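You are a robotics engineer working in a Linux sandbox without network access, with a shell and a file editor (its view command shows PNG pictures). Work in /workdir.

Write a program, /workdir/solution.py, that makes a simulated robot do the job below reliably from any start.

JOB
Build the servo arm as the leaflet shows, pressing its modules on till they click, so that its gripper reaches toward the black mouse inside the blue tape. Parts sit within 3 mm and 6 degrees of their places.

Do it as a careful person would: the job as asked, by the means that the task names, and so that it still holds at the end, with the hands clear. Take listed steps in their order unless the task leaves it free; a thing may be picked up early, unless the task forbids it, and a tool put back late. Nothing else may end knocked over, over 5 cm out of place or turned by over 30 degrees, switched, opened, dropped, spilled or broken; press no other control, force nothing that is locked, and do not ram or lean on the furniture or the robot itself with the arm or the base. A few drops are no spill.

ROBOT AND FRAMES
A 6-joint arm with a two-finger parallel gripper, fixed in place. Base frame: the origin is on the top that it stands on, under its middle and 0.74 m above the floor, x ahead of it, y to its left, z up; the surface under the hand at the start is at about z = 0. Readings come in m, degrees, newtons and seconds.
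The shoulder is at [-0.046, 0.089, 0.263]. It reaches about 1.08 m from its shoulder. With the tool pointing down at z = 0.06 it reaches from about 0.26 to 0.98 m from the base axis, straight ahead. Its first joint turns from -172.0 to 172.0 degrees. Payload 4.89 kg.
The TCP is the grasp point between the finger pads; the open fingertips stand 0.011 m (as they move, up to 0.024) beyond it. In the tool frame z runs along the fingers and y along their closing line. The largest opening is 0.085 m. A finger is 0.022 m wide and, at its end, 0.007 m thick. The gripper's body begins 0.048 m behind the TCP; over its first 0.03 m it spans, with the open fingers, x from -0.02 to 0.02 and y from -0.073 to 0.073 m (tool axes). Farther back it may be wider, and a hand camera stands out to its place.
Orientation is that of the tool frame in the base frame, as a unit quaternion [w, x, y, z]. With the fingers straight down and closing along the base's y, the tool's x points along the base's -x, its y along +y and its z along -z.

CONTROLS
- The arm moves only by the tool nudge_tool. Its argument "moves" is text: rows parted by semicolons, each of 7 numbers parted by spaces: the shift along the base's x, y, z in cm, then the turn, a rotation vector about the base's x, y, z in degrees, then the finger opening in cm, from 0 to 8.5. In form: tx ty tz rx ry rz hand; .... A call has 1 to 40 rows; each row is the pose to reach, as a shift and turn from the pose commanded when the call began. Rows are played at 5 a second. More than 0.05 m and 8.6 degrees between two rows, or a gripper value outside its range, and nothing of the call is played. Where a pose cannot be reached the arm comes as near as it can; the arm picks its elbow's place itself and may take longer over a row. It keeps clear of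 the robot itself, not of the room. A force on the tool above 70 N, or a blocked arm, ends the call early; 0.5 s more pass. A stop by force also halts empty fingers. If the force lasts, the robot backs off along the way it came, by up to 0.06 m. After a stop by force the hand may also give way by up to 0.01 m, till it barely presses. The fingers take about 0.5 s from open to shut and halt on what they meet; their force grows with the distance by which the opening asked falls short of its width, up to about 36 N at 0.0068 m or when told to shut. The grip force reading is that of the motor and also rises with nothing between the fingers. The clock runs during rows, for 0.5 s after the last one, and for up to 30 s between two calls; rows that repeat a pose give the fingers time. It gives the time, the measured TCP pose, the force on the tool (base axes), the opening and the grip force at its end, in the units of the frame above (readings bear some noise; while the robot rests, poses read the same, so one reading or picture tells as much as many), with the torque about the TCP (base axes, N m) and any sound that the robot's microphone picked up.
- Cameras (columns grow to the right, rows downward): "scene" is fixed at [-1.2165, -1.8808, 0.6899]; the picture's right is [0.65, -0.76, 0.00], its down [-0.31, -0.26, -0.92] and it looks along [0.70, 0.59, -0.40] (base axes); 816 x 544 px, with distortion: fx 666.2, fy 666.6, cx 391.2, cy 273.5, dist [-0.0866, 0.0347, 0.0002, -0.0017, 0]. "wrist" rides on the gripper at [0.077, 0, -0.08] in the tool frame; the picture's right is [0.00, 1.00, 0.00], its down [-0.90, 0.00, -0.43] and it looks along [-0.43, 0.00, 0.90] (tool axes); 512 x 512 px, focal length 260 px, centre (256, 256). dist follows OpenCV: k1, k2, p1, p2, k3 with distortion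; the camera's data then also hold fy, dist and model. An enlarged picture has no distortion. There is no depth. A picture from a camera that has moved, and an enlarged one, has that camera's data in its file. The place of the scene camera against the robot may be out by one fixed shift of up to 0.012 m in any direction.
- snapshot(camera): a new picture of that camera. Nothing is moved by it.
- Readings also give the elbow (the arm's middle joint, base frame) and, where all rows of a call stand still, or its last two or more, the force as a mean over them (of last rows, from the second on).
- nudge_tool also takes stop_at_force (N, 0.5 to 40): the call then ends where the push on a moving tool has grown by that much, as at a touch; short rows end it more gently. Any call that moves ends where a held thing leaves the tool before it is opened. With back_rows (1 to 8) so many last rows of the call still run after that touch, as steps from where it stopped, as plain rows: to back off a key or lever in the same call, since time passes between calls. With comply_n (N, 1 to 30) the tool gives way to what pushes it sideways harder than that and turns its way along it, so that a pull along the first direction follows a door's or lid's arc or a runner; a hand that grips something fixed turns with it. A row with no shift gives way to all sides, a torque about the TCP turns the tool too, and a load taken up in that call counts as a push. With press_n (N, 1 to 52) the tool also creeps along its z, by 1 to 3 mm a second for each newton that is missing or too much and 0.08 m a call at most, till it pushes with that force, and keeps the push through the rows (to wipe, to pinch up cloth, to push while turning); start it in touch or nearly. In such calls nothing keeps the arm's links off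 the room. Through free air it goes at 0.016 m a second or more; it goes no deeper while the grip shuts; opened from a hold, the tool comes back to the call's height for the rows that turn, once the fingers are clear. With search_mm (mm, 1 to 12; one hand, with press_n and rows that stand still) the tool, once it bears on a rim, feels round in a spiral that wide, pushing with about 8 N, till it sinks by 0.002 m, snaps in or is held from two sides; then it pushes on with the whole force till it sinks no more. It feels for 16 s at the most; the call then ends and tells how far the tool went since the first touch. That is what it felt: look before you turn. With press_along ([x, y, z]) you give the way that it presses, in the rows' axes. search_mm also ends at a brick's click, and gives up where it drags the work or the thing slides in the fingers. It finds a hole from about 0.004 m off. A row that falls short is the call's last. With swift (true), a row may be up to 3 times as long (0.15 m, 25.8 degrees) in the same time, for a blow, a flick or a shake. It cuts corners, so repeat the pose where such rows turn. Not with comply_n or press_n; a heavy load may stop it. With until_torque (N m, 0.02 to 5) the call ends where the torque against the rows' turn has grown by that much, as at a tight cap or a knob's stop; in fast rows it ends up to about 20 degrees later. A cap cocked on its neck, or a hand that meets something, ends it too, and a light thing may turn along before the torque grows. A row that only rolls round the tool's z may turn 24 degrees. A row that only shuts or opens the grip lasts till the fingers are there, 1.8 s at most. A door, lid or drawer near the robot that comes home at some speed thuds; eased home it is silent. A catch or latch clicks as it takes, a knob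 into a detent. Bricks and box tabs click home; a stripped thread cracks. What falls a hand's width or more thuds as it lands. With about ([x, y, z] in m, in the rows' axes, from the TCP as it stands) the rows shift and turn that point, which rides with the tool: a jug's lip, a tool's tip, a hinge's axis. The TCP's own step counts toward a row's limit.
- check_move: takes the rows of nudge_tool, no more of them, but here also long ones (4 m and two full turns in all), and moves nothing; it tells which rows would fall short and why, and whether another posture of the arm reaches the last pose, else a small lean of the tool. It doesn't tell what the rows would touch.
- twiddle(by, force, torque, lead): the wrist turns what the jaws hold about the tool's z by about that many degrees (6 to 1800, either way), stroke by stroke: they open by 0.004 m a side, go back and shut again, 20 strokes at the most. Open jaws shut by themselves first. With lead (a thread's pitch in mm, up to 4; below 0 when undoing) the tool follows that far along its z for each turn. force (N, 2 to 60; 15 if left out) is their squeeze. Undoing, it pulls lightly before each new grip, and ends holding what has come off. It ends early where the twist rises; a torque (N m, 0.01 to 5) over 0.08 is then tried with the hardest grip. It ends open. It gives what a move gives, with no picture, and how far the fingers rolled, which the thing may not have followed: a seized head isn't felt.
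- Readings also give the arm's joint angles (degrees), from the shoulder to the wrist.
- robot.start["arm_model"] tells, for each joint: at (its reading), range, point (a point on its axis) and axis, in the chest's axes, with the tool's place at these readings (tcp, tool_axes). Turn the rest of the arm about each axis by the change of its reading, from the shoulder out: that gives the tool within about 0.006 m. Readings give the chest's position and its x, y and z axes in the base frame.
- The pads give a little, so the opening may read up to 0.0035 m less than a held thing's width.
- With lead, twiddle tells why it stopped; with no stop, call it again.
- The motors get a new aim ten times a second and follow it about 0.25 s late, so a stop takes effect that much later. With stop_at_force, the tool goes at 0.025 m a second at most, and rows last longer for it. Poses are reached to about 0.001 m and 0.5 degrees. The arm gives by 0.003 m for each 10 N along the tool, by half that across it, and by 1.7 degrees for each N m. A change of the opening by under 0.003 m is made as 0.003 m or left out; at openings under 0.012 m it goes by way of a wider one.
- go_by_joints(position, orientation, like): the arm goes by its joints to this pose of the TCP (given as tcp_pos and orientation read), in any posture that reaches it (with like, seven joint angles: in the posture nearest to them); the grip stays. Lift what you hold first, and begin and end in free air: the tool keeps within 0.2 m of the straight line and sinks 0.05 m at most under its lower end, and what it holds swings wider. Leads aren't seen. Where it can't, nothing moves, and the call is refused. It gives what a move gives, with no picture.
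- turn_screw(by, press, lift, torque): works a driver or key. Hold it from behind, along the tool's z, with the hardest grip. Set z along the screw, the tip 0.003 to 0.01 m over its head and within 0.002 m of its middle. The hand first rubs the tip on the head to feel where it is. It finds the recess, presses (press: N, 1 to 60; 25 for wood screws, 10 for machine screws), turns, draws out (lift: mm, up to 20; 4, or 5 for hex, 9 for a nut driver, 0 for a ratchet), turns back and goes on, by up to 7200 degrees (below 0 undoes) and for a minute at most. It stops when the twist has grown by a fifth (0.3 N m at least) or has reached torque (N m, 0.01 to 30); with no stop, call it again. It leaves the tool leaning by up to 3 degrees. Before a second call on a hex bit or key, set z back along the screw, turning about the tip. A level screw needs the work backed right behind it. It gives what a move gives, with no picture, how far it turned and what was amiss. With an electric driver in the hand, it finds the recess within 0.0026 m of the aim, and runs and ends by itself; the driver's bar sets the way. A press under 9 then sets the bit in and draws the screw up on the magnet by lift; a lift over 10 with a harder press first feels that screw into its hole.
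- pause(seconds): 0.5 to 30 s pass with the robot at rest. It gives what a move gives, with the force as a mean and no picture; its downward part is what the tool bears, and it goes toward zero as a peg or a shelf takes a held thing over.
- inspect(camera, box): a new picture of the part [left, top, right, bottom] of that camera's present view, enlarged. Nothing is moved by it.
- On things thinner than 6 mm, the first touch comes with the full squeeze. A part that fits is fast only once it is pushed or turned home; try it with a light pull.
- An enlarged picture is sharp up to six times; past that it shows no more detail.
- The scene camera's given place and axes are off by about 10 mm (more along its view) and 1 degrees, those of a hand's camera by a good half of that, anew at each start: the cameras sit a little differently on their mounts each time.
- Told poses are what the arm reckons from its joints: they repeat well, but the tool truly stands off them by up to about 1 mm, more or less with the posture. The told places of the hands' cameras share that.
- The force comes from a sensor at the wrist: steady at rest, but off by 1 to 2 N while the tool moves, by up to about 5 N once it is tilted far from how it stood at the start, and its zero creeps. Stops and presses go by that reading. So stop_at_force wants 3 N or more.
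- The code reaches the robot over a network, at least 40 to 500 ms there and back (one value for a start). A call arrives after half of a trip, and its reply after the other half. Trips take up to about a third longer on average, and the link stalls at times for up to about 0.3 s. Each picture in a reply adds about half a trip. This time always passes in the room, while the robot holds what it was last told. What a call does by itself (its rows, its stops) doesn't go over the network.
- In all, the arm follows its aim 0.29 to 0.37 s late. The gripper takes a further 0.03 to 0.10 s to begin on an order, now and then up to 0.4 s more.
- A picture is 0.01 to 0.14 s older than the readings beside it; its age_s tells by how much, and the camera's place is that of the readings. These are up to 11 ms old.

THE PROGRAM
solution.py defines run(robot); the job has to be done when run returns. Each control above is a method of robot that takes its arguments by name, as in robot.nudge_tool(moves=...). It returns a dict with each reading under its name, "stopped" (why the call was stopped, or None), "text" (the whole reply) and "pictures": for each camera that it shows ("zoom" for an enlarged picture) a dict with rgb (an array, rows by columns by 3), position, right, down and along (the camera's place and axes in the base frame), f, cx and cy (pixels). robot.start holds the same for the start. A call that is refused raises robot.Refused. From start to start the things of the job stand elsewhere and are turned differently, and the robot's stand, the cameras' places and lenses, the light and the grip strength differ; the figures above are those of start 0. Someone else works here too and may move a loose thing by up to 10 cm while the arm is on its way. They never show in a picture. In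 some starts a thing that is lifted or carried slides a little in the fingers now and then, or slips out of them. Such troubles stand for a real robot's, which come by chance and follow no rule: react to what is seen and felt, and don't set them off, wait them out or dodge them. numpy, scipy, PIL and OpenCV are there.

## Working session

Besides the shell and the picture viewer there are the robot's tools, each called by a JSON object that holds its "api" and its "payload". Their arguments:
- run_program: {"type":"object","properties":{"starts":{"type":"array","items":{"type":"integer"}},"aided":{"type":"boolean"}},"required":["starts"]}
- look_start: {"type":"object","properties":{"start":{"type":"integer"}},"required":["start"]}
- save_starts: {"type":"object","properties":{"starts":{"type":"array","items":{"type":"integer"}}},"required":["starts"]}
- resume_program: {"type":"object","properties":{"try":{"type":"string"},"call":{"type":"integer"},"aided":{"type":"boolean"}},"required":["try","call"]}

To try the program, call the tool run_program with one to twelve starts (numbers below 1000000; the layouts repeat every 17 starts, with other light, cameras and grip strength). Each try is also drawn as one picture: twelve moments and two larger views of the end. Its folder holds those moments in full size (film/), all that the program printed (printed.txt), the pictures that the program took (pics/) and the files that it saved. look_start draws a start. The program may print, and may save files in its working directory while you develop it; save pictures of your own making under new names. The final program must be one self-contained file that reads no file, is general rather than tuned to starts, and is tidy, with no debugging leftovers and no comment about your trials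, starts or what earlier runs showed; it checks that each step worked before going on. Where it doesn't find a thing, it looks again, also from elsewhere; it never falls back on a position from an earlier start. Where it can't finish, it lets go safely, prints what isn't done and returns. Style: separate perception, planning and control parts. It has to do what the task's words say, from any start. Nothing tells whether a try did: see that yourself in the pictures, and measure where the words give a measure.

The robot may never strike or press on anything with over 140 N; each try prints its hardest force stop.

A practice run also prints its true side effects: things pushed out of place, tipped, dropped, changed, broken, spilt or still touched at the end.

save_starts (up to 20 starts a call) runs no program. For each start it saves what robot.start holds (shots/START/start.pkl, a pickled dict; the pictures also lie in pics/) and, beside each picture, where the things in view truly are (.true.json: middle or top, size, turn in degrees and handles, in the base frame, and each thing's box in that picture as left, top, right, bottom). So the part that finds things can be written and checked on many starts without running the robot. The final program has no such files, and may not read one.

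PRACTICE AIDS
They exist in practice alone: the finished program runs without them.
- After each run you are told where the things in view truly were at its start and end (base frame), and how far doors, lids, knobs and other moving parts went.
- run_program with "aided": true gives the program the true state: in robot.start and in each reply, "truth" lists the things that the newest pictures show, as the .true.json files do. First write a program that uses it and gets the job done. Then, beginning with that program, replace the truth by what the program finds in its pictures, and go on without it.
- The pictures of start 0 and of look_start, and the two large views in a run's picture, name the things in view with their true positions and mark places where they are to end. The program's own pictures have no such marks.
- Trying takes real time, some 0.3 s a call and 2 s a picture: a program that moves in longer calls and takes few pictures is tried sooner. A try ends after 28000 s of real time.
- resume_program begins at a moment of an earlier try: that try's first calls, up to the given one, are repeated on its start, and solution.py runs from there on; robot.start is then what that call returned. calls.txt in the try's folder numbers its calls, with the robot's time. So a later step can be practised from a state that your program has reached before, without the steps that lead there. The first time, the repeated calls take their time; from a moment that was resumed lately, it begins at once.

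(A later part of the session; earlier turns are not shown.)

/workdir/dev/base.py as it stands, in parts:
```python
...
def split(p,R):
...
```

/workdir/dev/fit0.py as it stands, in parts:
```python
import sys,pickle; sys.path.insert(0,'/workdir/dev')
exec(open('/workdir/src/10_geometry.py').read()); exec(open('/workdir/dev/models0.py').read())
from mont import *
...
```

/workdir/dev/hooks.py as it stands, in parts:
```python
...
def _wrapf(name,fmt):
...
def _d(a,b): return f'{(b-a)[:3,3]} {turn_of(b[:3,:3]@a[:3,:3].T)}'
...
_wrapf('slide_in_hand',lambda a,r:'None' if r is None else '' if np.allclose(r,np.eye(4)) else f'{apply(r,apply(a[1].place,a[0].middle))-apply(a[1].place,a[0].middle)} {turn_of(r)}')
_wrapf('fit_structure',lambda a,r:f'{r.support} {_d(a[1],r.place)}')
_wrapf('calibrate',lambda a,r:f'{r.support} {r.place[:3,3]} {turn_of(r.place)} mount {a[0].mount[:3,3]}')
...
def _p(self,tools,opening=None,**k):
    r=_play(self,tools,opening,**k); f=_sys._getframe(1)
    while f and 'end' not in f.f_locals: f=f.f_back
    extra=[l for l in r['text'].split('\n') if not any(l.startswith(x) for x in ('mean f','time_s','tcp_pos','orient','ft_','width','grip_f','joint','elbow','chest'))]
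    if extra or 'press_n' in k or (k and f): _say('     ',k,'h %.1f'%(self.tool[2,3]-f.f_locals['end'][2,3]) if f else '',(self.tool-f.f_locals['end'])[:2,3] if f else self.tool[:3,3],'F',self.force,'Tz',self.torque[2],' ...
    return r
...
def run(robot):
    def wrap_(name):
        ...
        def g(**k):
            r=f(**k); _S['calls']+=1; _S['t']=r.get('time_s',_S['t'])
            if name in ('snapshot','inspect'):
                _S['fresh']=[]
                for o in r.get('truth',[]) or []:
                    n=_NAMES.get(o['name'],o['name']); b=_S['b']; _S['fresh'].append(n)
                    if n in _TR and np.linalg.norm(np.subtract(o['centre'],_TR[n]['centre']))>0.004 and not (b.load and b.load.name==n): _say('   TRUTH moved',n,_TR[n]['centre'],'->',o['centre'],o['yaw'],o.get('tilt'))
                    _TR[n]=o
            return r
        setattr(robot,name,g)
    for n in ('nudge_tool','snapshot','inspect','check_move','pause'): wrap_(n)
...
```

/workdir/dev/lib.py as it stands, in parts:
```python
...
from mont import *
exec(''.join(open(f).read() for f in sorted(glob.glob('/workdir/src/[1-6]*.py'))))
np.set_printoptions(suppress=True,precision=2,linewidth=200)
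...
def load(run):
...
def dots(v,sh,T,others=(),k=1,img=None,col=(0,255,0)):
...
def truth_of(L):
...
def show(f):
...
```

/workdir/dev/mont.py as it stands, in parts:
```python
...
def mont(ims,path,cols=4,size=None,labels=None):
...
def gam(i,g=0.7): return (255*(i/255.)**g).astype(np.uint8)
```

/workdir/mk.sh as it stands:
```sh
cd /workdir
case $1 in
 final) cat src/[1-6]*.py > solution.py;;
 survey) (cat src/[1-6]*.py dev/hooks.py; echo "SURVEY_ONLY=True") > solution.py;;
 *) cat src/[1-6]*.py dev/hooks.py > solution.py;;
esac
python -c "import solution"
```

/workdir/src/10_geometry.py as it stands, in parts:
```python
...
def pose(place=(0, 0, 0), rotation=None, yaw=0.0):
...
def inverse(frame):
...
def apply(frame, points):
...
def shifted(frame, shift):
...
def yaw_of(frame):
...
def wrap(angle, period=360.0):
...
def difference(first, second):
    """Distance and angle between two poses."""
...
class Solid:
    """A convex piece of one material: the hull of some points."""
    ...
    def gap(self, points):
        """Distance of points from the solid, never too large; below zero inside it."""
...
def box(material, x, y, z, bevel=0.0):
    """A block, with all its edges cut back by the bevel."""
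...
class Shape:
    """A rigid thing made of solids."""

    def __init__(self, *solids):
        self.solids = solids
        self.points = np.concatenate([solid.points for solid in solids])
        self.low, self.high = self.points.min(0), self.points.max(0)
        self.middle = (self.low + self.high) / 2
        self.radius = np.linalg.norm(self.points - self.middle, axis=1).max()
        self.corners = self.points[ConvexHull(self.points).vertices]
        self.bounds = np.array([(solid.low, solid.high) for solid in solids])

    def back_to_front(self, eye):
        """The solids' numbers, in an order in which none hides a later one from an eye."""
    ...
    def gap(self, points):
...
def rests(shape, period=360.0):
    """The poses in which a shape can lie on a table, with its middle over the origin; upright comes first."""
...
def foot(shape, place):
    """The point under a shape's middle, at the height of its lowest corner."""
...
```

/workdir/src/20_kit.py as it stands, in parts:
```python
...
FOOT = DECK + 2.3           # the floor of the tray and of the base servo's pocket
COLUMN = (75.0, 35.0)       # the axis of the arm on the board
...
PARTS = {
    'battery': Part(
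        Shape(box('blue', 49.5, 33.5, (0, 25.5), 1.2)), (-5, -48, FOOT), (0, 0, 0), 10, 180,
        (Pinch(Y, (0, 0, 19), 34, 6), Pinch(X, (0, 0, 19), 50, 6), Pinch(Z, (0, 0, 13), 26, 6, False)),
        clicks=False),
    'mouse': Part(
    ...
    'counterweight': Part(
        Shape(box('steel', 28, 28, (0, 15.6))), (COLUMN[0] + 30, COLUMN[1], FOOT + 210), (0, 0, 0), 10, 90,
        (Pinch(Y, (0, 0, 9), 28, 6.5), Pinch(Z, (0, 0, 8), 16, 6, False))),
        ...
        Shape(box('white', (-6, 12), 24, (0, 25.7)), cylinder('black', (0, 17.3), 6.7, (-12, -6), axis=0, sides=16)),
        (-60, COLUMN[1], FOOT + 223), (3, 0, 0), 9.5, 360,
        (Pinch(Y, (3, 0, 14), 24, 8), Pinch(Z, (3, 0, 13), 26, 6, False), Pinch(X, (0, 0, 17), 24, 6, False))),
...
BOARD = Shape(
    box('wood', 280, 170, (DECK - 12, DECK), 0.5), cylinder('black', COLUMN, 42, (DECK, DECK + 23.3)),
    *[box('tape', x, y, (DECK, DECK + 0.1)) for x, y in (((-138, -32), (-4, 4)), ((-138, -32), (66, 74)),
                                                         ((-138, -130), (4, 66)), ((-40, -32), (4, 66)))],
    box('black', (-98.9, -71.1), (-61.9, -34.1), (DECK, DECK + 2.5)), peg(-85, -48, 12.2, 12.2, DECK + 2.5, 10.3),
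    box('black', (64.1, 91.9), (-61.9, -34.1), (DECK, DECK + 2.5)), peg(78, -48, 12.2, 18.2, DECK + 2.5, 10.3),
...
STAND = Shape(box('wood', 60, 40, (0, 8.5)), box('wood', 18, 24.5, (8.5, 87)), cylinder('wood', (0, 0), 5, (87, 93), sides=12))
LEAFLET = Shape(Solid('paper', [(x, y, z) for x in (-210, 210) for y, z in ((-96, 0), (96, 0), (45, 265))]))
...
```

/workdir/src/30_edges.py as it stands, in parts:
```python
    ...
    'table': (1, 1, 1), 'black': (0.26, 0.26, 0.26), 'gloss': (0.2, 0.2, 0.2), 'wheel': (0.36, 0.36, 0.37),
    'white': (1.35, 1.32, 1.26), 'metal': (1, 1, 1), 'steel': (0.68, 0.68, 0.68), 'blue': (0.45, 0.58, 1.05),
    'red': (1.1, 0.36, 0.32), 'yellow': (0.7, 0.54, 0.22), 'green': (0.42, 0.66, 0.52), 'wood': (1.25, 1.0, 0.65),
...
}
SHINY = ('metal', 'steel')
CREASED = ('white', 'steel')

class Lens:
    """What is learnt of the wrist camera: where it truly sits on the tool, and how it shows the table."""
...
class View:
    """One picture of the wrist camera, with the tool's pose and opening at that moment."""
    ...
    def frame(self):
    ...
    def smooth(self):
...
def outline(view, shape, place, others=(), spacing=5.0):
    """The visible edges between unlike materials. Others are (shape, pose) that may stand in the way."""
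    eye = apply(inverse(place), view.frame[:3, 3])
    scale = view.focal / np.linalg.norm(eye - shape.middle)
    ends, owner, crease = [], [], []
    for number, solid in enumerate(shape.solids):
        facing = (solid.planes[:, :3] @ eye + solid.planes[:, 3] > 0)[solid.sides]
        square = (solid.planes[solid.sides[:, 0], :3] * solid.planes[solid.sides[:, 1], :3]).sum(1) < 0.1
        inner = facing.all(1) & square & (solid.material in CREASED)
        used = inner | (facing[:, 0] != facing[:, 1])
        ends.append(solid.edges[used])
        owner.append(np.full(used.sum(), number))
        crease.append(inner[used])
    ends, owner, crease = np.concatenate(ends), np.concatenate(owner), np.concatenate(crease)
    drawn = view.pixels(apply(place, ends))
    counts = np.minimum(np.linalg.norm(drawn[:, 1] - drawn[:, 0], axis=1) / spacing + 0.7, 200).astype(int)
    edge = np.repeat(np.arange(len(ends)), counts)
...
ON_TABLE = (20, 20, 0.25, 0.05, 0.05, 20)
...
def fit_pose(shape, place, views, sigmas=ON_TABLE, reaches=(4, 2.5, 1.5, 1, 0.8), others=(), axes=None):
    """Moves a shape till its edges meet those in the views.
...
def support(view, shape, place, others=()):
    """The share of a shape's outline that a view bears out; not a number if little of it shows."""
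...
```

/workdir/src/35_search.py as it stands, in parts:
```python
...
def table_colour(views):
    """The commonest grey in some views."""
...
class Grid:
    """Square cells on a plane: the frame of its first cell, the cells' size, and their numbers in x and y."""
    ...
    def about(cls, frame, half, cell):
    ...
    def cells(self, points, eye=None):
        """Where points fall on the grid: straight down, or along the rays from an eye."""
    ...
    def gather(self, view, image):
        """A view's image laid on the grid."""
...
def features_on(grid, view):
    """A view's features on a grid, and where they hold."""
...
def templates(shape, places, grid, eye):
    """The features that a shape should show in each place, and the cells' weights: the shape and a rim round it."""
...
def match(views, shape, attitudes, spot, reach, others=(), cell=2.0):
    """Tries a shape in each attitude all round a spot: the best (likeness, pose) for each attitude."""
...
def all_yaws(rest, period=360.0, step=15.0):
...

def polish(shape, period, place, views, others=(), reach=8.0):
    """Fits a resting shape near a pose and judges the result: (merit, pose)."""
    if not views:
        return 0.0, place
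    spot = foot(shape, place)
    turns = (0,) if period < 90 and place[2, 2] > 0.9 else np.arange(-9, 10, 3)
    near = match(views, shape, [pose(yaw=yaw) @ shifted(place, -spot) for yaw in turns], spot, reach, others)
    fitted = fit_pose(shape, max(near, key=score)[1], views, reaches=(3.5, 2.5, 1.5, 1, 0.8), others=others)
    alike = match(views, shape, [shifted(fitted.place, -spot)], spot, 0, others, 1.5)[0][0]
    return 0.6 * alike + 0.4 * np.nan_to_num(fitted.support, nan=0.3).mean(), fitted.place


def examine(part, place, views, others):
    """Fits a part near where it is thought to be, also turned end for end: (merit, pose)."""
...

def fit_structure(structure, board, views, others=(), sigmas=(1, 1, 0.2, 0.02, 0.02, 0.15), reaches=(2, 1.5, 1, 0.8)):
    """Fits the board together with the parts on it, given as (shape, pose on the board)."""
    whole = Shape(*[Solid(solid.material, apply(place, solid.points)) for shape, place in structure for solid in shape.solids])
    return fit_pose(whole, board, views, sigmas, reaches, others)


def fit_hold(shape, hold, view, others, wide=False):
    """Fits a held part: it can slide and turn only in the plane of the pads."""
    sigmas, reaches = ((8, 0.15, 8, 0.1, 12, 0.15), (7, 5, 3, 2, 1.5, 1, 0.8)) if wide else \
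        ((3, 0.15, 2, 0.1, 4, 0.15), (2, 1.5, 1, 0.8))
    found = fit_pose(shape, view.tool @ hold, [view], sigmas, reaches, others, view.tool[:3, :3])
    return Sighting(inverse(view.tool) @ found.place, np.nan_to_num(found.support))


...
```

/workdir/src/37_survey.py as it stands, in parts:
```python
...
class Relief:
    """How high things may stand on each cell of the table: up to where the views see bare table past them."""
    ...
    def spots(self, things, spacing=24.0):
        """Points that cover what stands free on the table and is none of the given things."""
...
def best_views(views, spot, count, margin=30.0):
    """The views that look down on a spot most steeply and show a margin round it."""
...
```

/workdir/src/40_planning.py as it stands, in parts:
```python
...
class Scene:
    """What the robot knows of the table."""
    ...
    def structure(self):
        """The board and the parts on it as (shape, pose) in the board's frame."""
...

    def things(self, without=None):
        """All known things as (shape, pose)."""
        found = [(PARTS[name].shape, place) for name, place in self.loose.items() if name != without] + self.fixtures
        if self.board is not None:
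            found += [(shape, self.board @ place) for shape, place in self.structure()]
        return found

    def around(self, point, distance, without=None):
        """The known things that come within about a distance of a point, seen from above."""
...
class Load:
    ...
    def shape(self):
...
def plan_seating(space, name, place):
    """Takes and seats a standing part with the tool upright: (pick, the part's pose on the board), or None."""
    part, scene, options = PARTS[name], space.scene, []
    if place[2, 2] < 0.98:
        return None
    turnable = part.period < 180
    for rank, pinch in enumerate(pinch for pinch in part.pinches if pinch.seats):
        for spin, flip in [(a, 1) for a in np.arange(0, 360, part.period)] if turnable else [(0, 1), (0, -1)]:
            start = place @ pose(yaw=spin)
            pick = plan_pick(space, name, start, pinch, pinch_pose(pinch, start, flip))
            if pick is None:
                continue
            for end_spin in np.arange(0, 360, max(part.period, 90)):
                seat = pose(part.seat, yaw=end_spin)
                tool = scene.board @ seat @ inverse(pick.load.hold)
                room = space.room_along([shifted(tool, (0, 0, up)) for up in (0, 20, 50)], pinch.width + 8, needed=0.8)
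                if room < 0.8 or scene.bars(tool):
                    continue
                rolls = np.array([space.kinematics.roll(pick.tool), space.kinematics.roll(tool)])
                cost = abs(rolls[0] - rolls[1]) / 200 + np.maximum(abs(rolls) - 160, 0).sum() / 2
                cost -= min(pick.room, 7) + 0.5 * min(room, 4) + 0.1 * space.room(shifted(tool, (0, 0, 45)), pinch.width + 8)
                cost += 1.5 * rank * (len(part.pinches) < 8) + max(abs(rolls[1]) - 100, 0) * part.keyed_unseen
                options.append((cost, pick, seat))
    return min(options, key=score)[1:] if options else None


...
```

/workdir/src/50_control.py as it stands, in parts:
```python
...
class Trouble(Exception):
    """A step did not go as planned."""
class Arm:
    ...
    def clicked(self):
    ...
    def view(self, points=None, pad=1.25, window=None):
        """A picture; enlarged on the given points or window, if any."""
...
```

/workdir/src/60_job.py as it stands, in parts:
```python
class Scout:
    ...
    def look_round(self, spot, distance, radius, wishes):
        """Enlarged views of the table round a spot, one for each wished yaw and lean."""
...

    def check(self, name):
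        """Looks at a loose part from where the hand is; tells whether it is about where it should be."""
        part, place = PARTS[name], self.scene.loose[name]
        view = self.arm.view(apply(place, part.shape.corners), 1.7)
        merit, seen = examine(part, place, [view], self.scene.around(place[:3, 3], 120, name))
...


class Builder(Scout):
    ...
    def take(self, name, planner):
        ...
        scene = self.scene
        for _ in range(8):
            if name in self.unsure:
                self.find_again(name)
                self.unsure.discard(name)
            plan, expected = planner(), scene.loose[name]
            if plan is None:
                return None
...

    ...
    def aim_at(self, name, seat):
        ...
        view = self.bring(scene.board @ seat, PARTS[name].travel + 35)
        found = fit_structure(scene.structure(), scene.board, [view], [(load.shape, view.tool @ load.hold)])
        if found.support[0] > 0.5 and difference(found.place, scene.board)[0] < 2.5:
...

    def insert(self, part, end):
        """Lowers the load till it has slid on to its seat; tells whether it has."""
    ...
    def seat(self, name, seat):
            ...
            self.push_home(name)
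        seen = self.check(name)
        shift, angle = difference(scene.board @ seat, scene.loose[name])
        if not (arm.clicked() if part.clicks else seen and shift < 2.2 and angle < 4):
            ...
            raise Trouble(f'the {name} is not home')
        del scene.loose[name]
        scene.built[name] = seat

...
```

View /workdir/runs/017_start10/film.png

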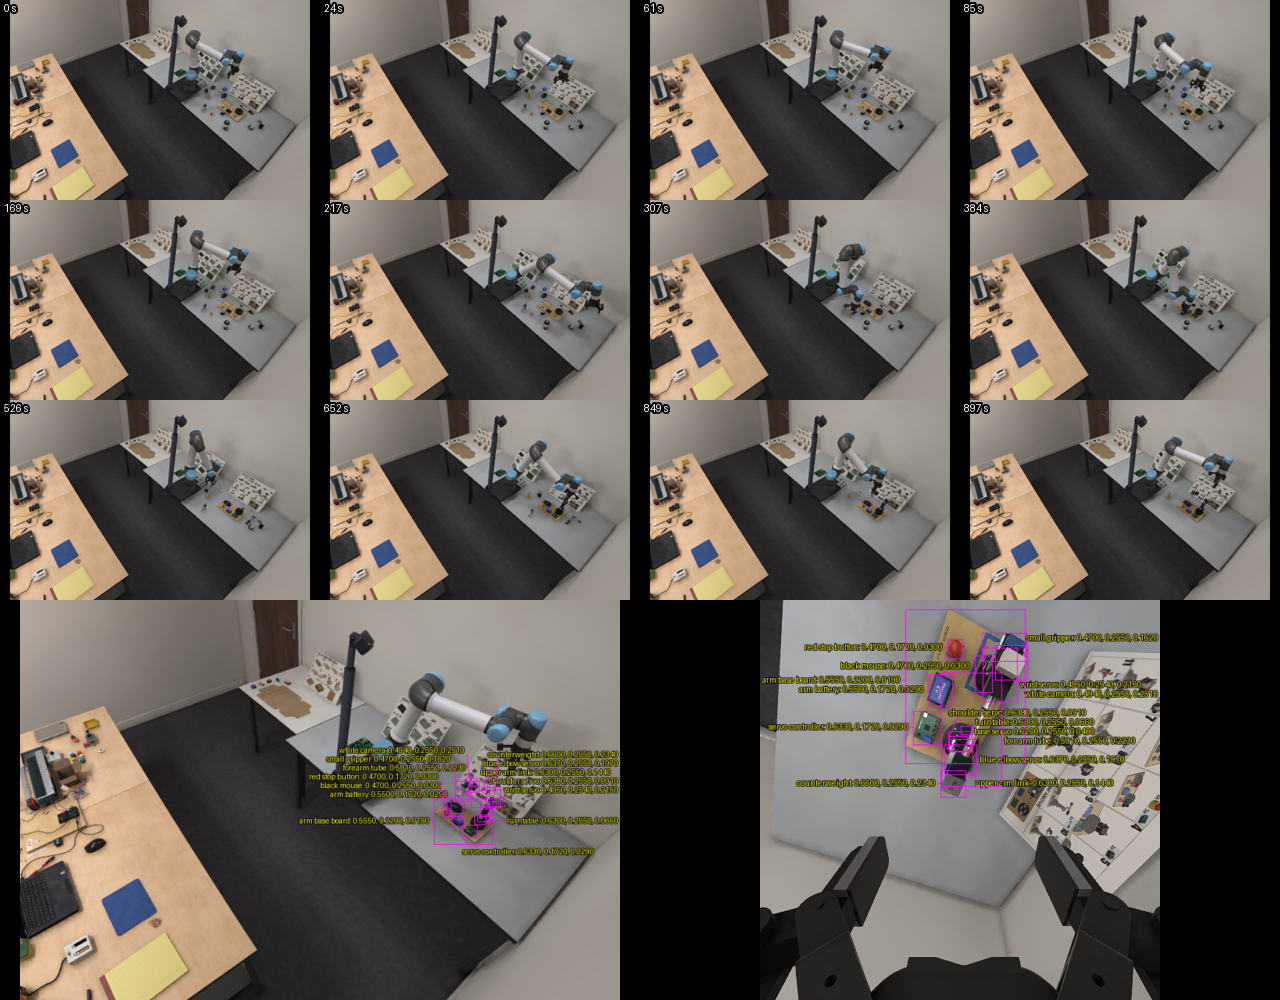

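```bash
cd /workdir && cat >> dev/lib.py <<'E'
def load2(run):
    L=pickle.load(open(f'/workdir/runs/{run}/log.pkl','rb')); lens=Lens()
    st=[l for l in L if l['tag']=='scene']; st=(st[0] if st else L[-1])['state']; lens.mount=st['mount']; lens.table=st['colour']
    for l in L:
        if 'jpg' in l: l['v']=View(dict(rgb=cv2.imdecode(l['jpg'],1),f=l['f'],cx=l['c'][0],cy=l['c'][1]),l['tool'],l['w'],lens)
    return L,lens
def scene_of(st,clutter=None):
    s=Scene(st['table'],st['board'],st['wall'],st['ground'],dict(st['loose']),dict(st['built']),[(LEAFLET if k=='L' else STAND,p) for k,p in st['fix']])
    if clutter is not None: s.clutter=clutter
    return s
def tp(l,n):
    o=l['truth'][n]; sh=PARTS[n].shape if n in PARTS else BOARD
    return pose((o['centre'][0]*1000,o['centre'][1]*1000,o['centre'][2]*1000-sh.middle[2]),yaw=o['yaw'])@pose((-sh.middle[0],-sh.middle[1],0))
E
cat > dev/t9.py <<'E'
exec(open('/workdir/dev/lib.py').read())
ims=[];lab=[]
names=sys.argv[1].split(',')
for r in sys.argv[2:]:
  L,lens=load2(r)
  for n in names:
    for l in L:
        if l.get('name')!=n or l['tag'] not in('check',): continue
        sc=scene_of(l['state']); T=sc.loose[n]; oth=sc.around(T[:3,3],120,n)
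        m,P=examine(PARTS[n],T,[l['v']],oth)
        print(n,l['call'],l['up'],round(m,2),(inverse(P)@tp(l,n))[:3,3],l['truth'][n]['yaw'],l['truth'][n]['size'])
        ims.append(cv2.resize(gam(dots(l['v'],PARTS[n].shape,P,oth)),(520,520))); lab.append(f"{n} {l['call']} yaw {l['truth'][n]['yaw']}")
mont(ims,'/workdir/pics/b.png',3,labels=lab)
E
python dev/t9.py camera,counterweight,gripper,battery 017_start10
```

```text
camera 481 take 0.86 [ 0.45  0.09 -0.65] 10.0 [0.024, 0.024, 0.026]
camera 501 seat 0.57 [ 5.94  0.15 -1.54] -1.0 [0.024, 0.024, 0.026]
counterweight 407 take 0.63 [ 0.36  0.53 -0.44] -25.0 [0.028, 0.028, 0.016]
counterweight 428 seat 0.63 [-0.45  0.69 -0.43] 0.0 [0.028, 0.028, 0.016]
gripper 308 take 0.9 [-0.04 -0.19  0.  ] -2.0 [0.022, 0.057, 0.119]
gripper 320 put_down 0.9 [-0.3   0.27 -0.24] 0.0 [0.022, 0.057, 0.119]
gripper 456 take 0.88 [-0.11  0.22 -0.25] 0.0 [0.022, 0.057, 0.119]
gripper 478 seat 0.86 [ 0.45 -0.33 -0.29] 0.0 [0.022, 0.057, 0.119]
battery 125 take 0.93 [-0.06  0.22  0.11] 94.0 [0.05, 0.034, 0.026]
battery 138 seat 0.84 [-0.21 -0.08 -0.55] 0.0 [0.05, 0.034, 0.026]
```

View /workdir/pics/b.png

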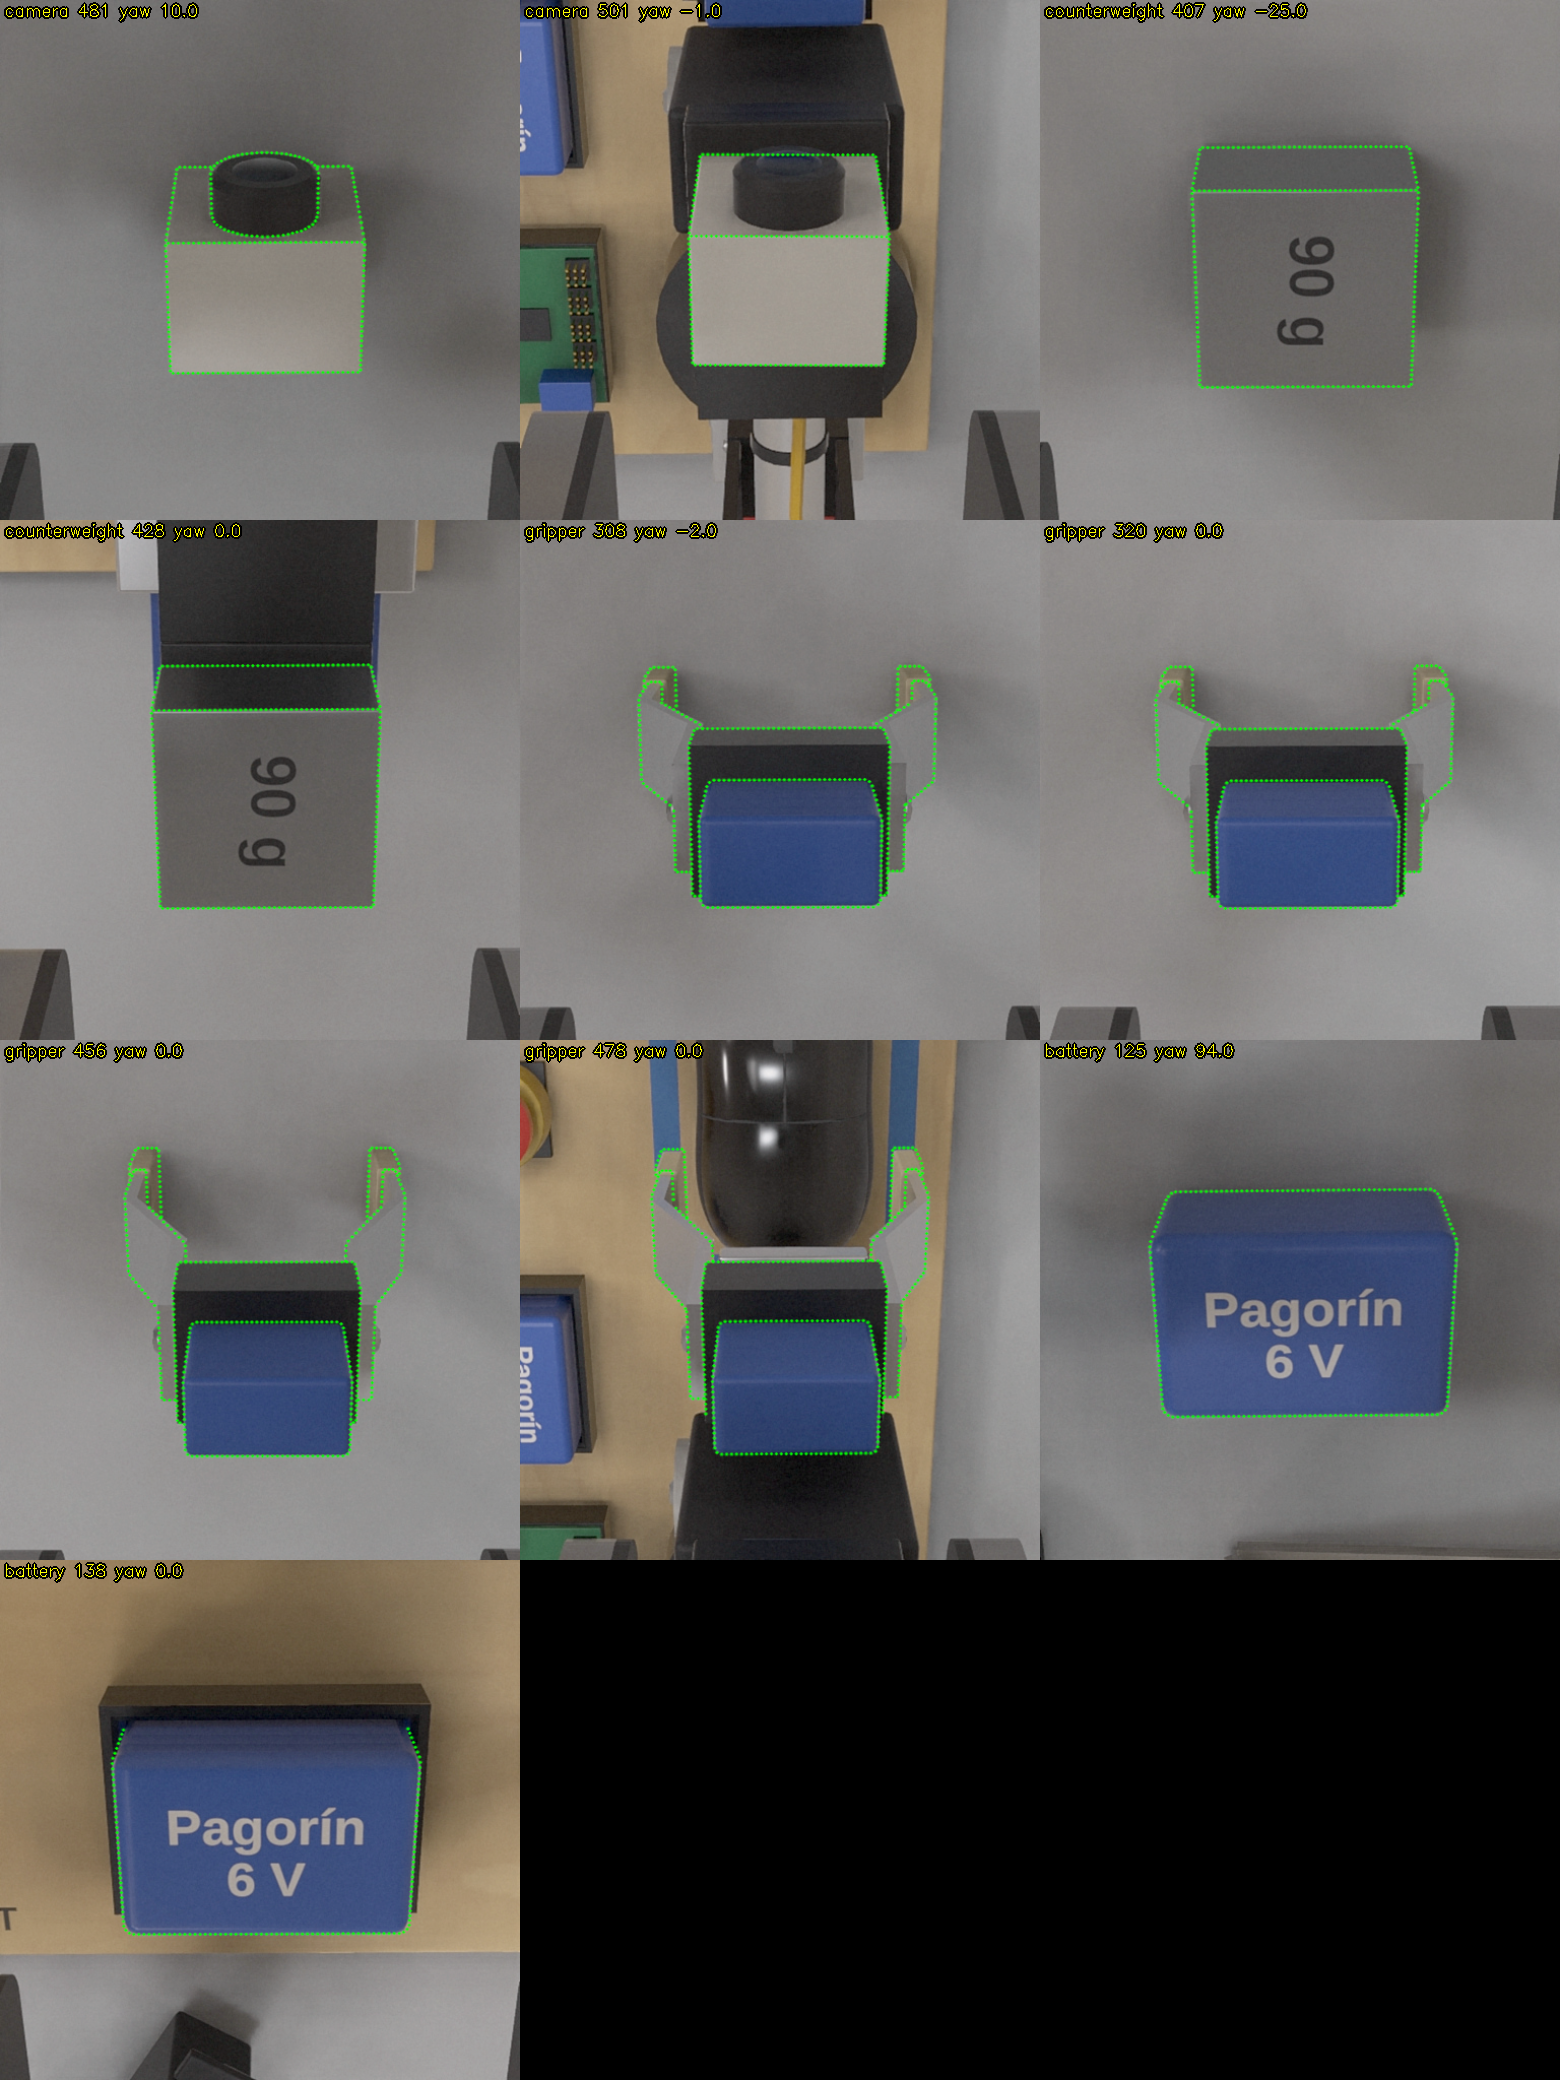

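```bash
cd /workdir && cat > dev/t10.py <<'E'
exec(open('/workdir/dev/lib.py').read())
n=sys.argv[1]; ims=[]
for r in sys.argv[2:]:
    L,lens=load2(r); S=[l for l in L if l['tag']=='scene'][0]; sc=scene_of(S['state'])
    V=[l['v'] for l in L if l['tag']=='sweep']; V=V[:30]
    T=tp(S,n) if n in S['truth'] else sc.loose[n]; sh=PARTS[n].shape; spot=foot(sh,T)
    R=Relief(Grid.about(sc.board,(660,440),4.0),V); sp=np.array(R.spots([(BOARD,sc.board)]))
    print('nearest spot',np.linalg.norm(sp-spot,axis=1).min(),'polish',polish(sh,PARTS[n].period,T,best_views(V,spot,4))[0],max(match(best_views(V,spot,2),sh,all_yaws(rests(sh)[0],PARTS[n].period),spot,20),key=score)[0])
    for v in best_views(V,spot,4):
        g=Grid.about(pose(spot+(0,0,10)),40,2.0); f=features_on(g,v)[0]; w=templates(sh,[T],g,v.frame[:3,3])[0][:,0]
        g1=Grid.about(pose(spot+(0,0,10)),40,.5); im=g1.gather(v,v.rgb)
        print(match([v],sh,[shifted(T,-spot)],spot,0)[0][0],support(v,sh,T),im[80,80]/lens.table,im[95,80]/lens.table)
        ims.append(np.hstack([cv2.resize(im,(164,164)),cv2.resize(np.hstack([show(f),show(w)]),None,fx=4,fy=4,interpolation=0)]))
mont(ims,'/workdir/pics/b.png',2)
E
python dev/t10.py counterweight 017_start10
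```

```text
nearest spot 7.457956823075995 polish 0.5203863778466562 0.4764673709869385
0.38585829734802246 0.6944444444444444 [0.54 0.53 0.53] [0.6  0.59 0.59]
0.5096400380134583 0.7435897435897436 [0.67 0.69 0.7 ] [0.73 0.76 0.78]
0.4398841857910156 0.6410256410256411 [0.61 0.61 0.58] [0.63 0.63 0.6 ]
0.4571821093559265 0.6190476190476191 [0.58 0.59 0.6 ] [0.76 0.76 0.77]
```

View /workdir/pics/b.png

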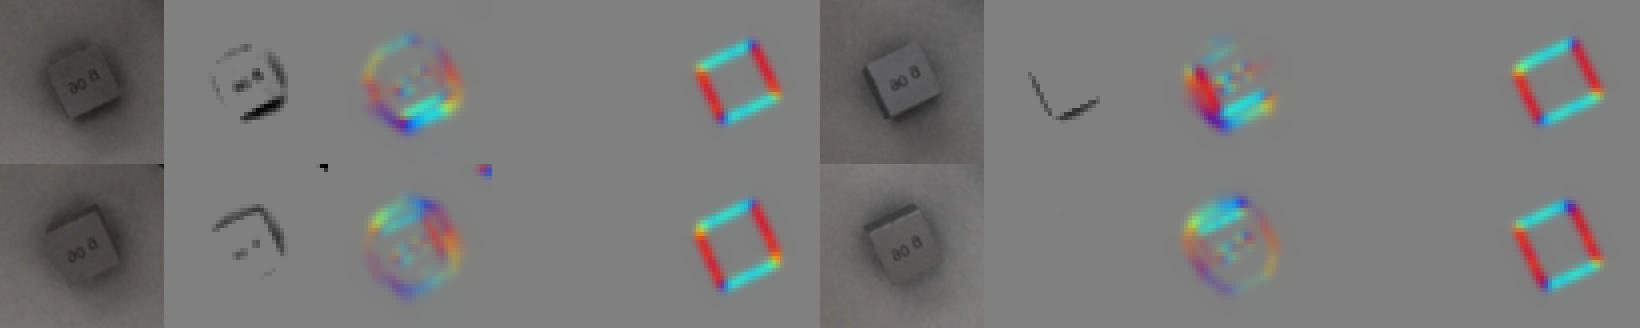

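```bash
cd /workdir && cat > dev/t11.py <<'E'
exec(open('/workdir/dev/lib.py').read())
L,lens=load2('017_start10'); ims=[]
for n,call in (('battery',125),('battery',138),('counterweight',407),('counterweight',428)):
    l=[l for l in L if l.get('call')==call and 'v' in l][0]; sh=PARTS[n].shape
    T=fit_pose(sh,tp(l,n),[l['v']]).place
    g=Grid.about(T@pose((0,0,sh.high[2])),(26,18),0.1); im=g.gather(l['v'],l['v'].rgb)[::-1].copy()
    for k in range(-25,26,5):
        cv2.line(im,(260+k*10,0),(260+k*10,360),(255,255,0) if k==0 else (0,160,0),1); cv2.line(im,(0,180+k*10),(520,180+k*10),(255,255,0) if k==0 else (0,160,0),1)
    ims.append(im)
mont(ims,'/workdir/pics/b.png',2)
E
python dev/t11.py
```

```text
(no output)
```

View /workdir/pics/b.png

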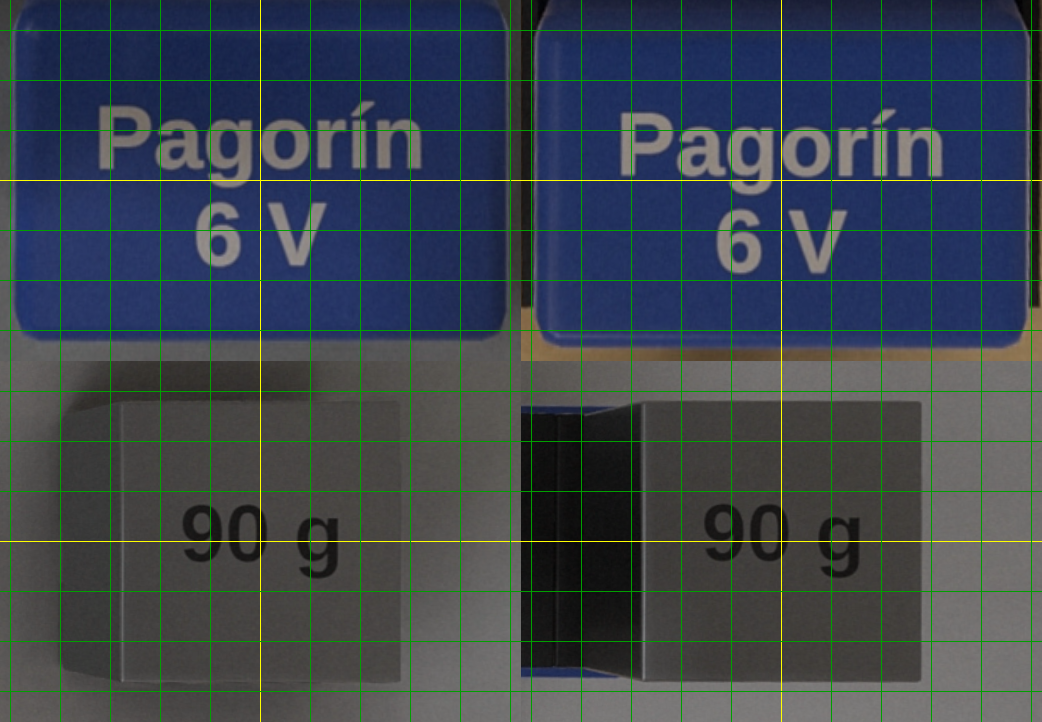

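```bash
cd /workdir && cat > dev/ed.py <<'E'
def sub(path,a,b):
    path='/workdir/src/'+path; s=open(path).read(); assert a in s,(path,a); open(path,'w').write(s.replace(a,b,1))
def between(path,a,b,new):
    path='/workdir/src/'+path; s=open(path).read(); i=s.index(a); j=s.index(b,i) if b else len(s); open(path,'w').write(s[:i]+new+s[j:])
G,K,E,S,V,P,C,J='10_geometry.py','20_kit.py','30_edges.py','35_search.py','37_survey.py','40_planning.py','50_control.py','60_job.py'
E
python - <<'E'
exec(open('/workdir/dev/ed.py').read())
sub(G,'''    """A rigid thing made of solids."""

    def __init__(self, *solids):
        self.solids = solids
''','''    """A rigid thing made of solids. The words on its top are (text, span in x, span in y)."""

    def __init__(self, *solids, words=()):
        self.solids, self.words = solids, words
''')
sub(K,"Shape(box('blue', 49.5, 33.5, (0, 25.5), 1.2)), (-5","Shape(box('blue', 49.5, 33.5, (0, 25.5), 1.2),\n              words=(('Pagorin', (-16.2, 16.2), (-0.7, 7.6)), ('6 V', (-6.5, 6.6), (-8.7, -2.3)))),\n        (-5")
sub(K,"Shape(box('steel', 28, 28, (0, 15.6))), (COLUMN","Shape(box('shaded steel', 28, 28, (0, 15.6)), box('steel', 28, 28, (15.6, 15.7)),\n              words=(('90', (-7.9, 0.8), (-2, 3.5)), ('g', (3.8, 7.9), (-3.7, 2.3)))),\n        (COLUMN")
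sub(K,"(-60, COLUMN[1], FOOT + 223)","(-60.8, COLUMN[1], FOOT + 223)")
sub(E,"'steel': (0.68, 0.68, 0.68),","'steel': (0.72, 0.72, 0.72), 'shaded steel': (0.52, 0.52, 0.52),")
sub(E,"SHINY = ('metal', 'steel')\nCREASED = ('white', 'steel')","SHINY = ('metal', 'steel', 'shaded steel')")
sub(E,"(solid.material in CREASED)","(solid.material == 'white')")
sub(S,'''def polish(''','''def read_words(shape, period, place, views):
    """Turns a standing shape so that its words read best: (how well they do, pose)."""
    grid = Grid.about(pose((0, 0, shape.high[2])), shape.high[:2] - 1, 0.4)
    sheet = np.zeros(grid.size[::-1], np.float32)
    for text, xs, ys in shape.words:
        ink = cv2.putText(np.zeros((120, 60 * len(text)), np.uint8), text, (10, 80), cv2.FONT_HERSHEY_SIMPLEX, 2, 255, 7)
        left, top, width, height = cv2.boundingRect(ink)
        (x0, y0), (x1, y1) = np.round(grid.cells(np.c_[xs, ys, (0, 0)])).astype(int)
        sheet[y0:y1, x0:x1] = cv2.resize(ink[top:top + height, left:left + width][::-1], (x1 - x0, y1 - y0),
                                         interpolation=cv2.INTER_AREA)
    sheet = cv2.GaussianBlur(sheet, (0, 0), 2.0)[8:-8, 8:-8]
    options = []
    for turned in (place @ pose(yaw=spin) for spin in np.arange(0, 360, period)):
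        laid = [Grid(turned @ grid.frame, grid.cell, grid.size).gather(view, view.smooth[..., 0])[2:-2, 2:-2] for view in views]
        laid = [cv2.GaussianBlur(image - cv2.GaussianBlur(image, (0, 0), 12), (0, 0), 1.2) for image in laid]
        options.append((np.mean([np.abs(cv2.matchTemplate(image, sheet, cv2.TM_CCOEFF_NORMED)).max() for image in laid]), turned))
    return max(options, key=score)


def polish(''')
sub(S,'''    return 0.6 * alike + 0.4 * np.nan_to_num(fitted.support, nan=0.3).mean(), fitted.place
''','''    merit = 0.6 * alike + 0.4 * np.nan_to_num(fitted.support, nan=0.3).mean()
    if shape.words and place[2, 2] > 0.9:
        legible, turned = read_words(shape, period, fitted.place, views)
        return max(merit, 0.4 * merit + 0.7 * legible), turned
    return merit, fitted.place
''')
sub(P,"for end_spin in np.arange(0, 360, max(part.period, 90)):","for end_spin in [spin] if part.shape.words else np.arange(0, 360, max(part.period, 90)):")
E
cat > dev/t12.py <<'E'
exec(open('/workdir/dev/lib.py').read())
L,lens=load2('017_start10'); S=[l for l in L if l['tag']=='scene'][0]
sets=[([l['v'] for l in L if l['tag']=='sweep'][:30],{n:tp(S,n) for n in PARTS})]
for r in ('015_start15','016_start1','016_start2'):
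    L2,le=load(r); V=[l['v'] for l in L2 if l['tag'] in('survey','wide')]; le.table=table_colour([l['v'] for l in L2 if l['tag']=='survey']); sets.append((V,truth_of(L2)))
for n in ('battery','counterweight'):
    p=PARTS[n]; sh=p.shape
    for V,TR in sets:
        T=TR[n]; vs=best_views(V,foot(sh,T),4); m,P=polish(sh,p.period,T,vs)
        print(n,round(m,2),round(wrap(yaw_of(P)-yaw_of(T))),np.array([read_words(sh,360,P@pose(yaw=s),vs)[0] for s in np.arange(0,360,p.period)]),'others',np.array([polish(sh,p.period,pose(foot(PARTS[k].shape,TR[k])),best_views(V,foot(PARTS[k].shape,TR[k]),4))[0] for k in PARTS if k!=n]).max())
    for l in L:
        if l.get('name')==n and l['tag']=='check':
            T=tp(l,n); m,P=polish(sh,p.period,T,[l['v']],scene_of(l['state']).around(T[:3,3],120,n)); print('  close',round(m,2),(inverse(T)@P)[:3,3],np.array([read_words(sh,360,P@pose(yaw=s),[l['v']])[0] for s in np.arange(0,360,p.period)]))
E
python dev/t12.py
```

```text
battery 0.97 0 [0.92 0.23] others 0.36105331908274385
battery 0.97 0 [0.89 0.23] others 0.3476853536260185
battery 0.96 0 [0.91 0.22] others 0.2835716228996465
battery 0.96 0 [0.89 0.21] others 0.35818886539874933
  close 0.97 [ 0.06 -0.32 -0.3 ] [0.85 0.24]
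  close 0.94 [ 0.2  -0.21  0.07] [0.87 0.19]
counterweight 0.9 0 [0.95 0.22 0.75 0.24] others 0.4876229597597626
counterweight 0.94 0 [0.95 0.23 0.74 0.23] others 0.5066285987779704
counterweight 0.96 -1 [0.95 0.22 0.78 0.24] others 0.5046221382221098
counterweight 0.91 0 [0.94 0.21 0.8  0.24] others 0.45204375077505016
  close 0.88 [ 0.7  -0.36  0.07] [0.9  0.2  0.68 0.21]
  close 0.88 [ 0.67 -0.69 -0.  ] [0.9  0.21 0.68 0.19]
```

```bash
cd /workdir && python - <<'E'
exec(open('/workdir/dev/ed.py').read())
sub(S,'''    turns = (0,) if period < 90 and place[2, 2] > 0.9 else np.arange(-9, 10, 3)
''','''    all_round = period < 90 and place[2, 2] > 0.9
    turns, sigmas = ((0,), ON_TABLE[:5] + (0.001,)) if all_round else (np.arange(-9, 10, 3), ON_TABLE)
''')
sub(S,"views, reaches=(3.5, 2.5, 1.5, 1, 0.8), others=others)","views, sigmas, (3.5, 2.5, 1.5, 1, 0.8), others)")
between(S,'def fit_structure','def fit_hold','''def fit_mate(assembly, board, point, view, others):
    """Fits the board's pose to the pieces on it that lie near a point, given in its frame."""
    near = [solid for solid in assembly.solids if solid.gap(np.array([point]))[0] < 55]
    far = [solid for solid in assembly.solids if solid not in near]
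    others = others + [(Shape(*far), board)] if far else others
    return fit_pose(Shape(*near), board, [view], (1, 1, 0.15, 0.02, 0.02, 0.1), (2, 1.5, 1, 0.8), others)


def refit_board(assembly, board, views):
    """Finds the board with all that is built on it near its last pose."""
    attitudes = [pose(yaw=yaw_of(board) + yaw) for yaw in np.arange(-30, 31, 3)]
    rough = max(match(views, assembly, attitudes, board[:3, 3], 140, cell=4.0), key=score)[1]
    return fit_pose(assembly, rough, views, (20, 20, 0.1, 0.01, 0.01, 5), (8, 5, 3, 2, 1.5, 1, 0.8))


''')
sub(P,'''    def things(self''','''    def assembly(self):
        """The same as one shape."""
        return Shape(*[Solid(solid.material, apply(place, solid.points))
                       for shape, place in self.structure() for solid in shape.solids])

    def things(self''')
between(J,'''        found = fit_structure(''','''    def insert(''','''        found = fit_mate(scene.assembly(), scene.board, apply(seat, PARTS[name].mate), view, [(load.shape, view.tool @ load.hold)])
        shift = difference(found.place, scene.board)[0]
        if found.support[0] < 0.4 or shift > 2.5:
            raise Trouble('the board is not where it was', board_moved=True)
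        return (found.place if found.support[0] > 0.6 else scene.board) @ seat @ inverse(load.hold)

''')
sub(J,"raise Trouble('the board is not where it was', board_moved=True)","self.unsure.add('board')\n            raise Trouble('the board is not where it was')")
sub(J,'''    def check(self, name):''','''    def find_board_again(self):
        scene = self.scene
        views = self.look_round(scene.board[:3, 3], 520, 260, ((0, (0, 0)), (70, (0, 20)), (-70, (10, -20))))
        found = refit_board(scene.assembly(), scene.board, views) if views else None
        if found is None or not np.nanmedian(found.support) > 0.5:
            raise Trouble('the base board was not found')
        scene.board = found.place

    def check(self, name):''')
sub(J,'''        for _ in range(8):
            if name in self.unsure:''','''        for _ in range(8):
            if 'board' in self.unsure:
                self.find_board_again()
                self.unsure.discard('board')
            if name in self.unsure:''')
between(J,"        seen = self.check(name)\n        shift, angle = difference(scene.board @ seat","        del scene.loose[name]\n        scene.built",'''        if not (part.clicks and arm.clicked()):
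            if not self.check(name):
                self.unsure.add(name)
            shift, angle = difference(scene.board @ seat, scene.loose[name])
            if part.clicks or name in self.unsure or shift > 2.2 or angle > 4:
                raise Trouble(f'the {name} is not home')
''')
s=open('/workdir/dev/hooks.py').read()
s=s.replace("_wrapf('fit_structure',","_wrapf('refit_board',lambda a,r:f'{r.support} {_d(a[1],r.place)}')\n_wrapf('fit_mate',").replace("if n in _TR and np","if n in _TR and (n in PARTS or 'board' in n or 'stand' in n) and _S.get('last')!=n and np").replace("                    _TR[n]=o\n","                    _TR[n]=o\n                if _S['b'].load: _S['last']=_S['b'].load.name\n")
s=s.replace("[e[:150] for e in extra]","[e.split(';')[0].replace('the force on the tool changed by as much as was asked','touch')[:150] for e in extra]")
open('/workdir/dev/hooks.py','w').write(s)
E
sh mk.sh; cat > dev/t13.py <<'E'
exec(open('/workdir/dev/lib.py').read())
for r in sys.argv[1:]:
  L,lens=load2(r)
  for l in L:
    if l['tag']=='bring' and l['up']=='aim_at':
        sc=scene_of(l['state']); n,_,hold=l['state']['load']; p=PARTS[n]; pt=apply(pose(p.seat),p.mate)
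        f=fit_mate(sc.assembly(),sc.board,pt,l['v'],[(p.shape,l['tool']@hold)])
        print(n,f.support,apply(f.place,pt)-apply(sc.board,pt))
E
python dev/t13.py 017_start10
```

```text
battery [1.] [0.13 0.26 0.07]
mouse [1.] [-0.32 -0.14  0.35]
stop button [1.] [0.25 0.05 0.22]
controller [1.] [-0.14  0.61  0.09]
base servo [0.95] [-0.06  0.24  0.11]
turntable [0.87] [-0.12  0.41  0.17]
shoulder servo [1.] [-0.1   0.36  0.14]
upper arm link [0.86] [-0.11  0.26  0.02]
elbow servo [1.] [-0.47  0.35 -0.01]
forearm [0.74] [-0.13  0.34  0.01]
counterweight [0.98] [-0.14  0.35  0.03]
wrist servo [0.82] [0.   0.11 0.01]
gripper [0.93] [-0.3   0.45  0.01]
camera [0.98] [-0.99  0.6  -0.03]
```

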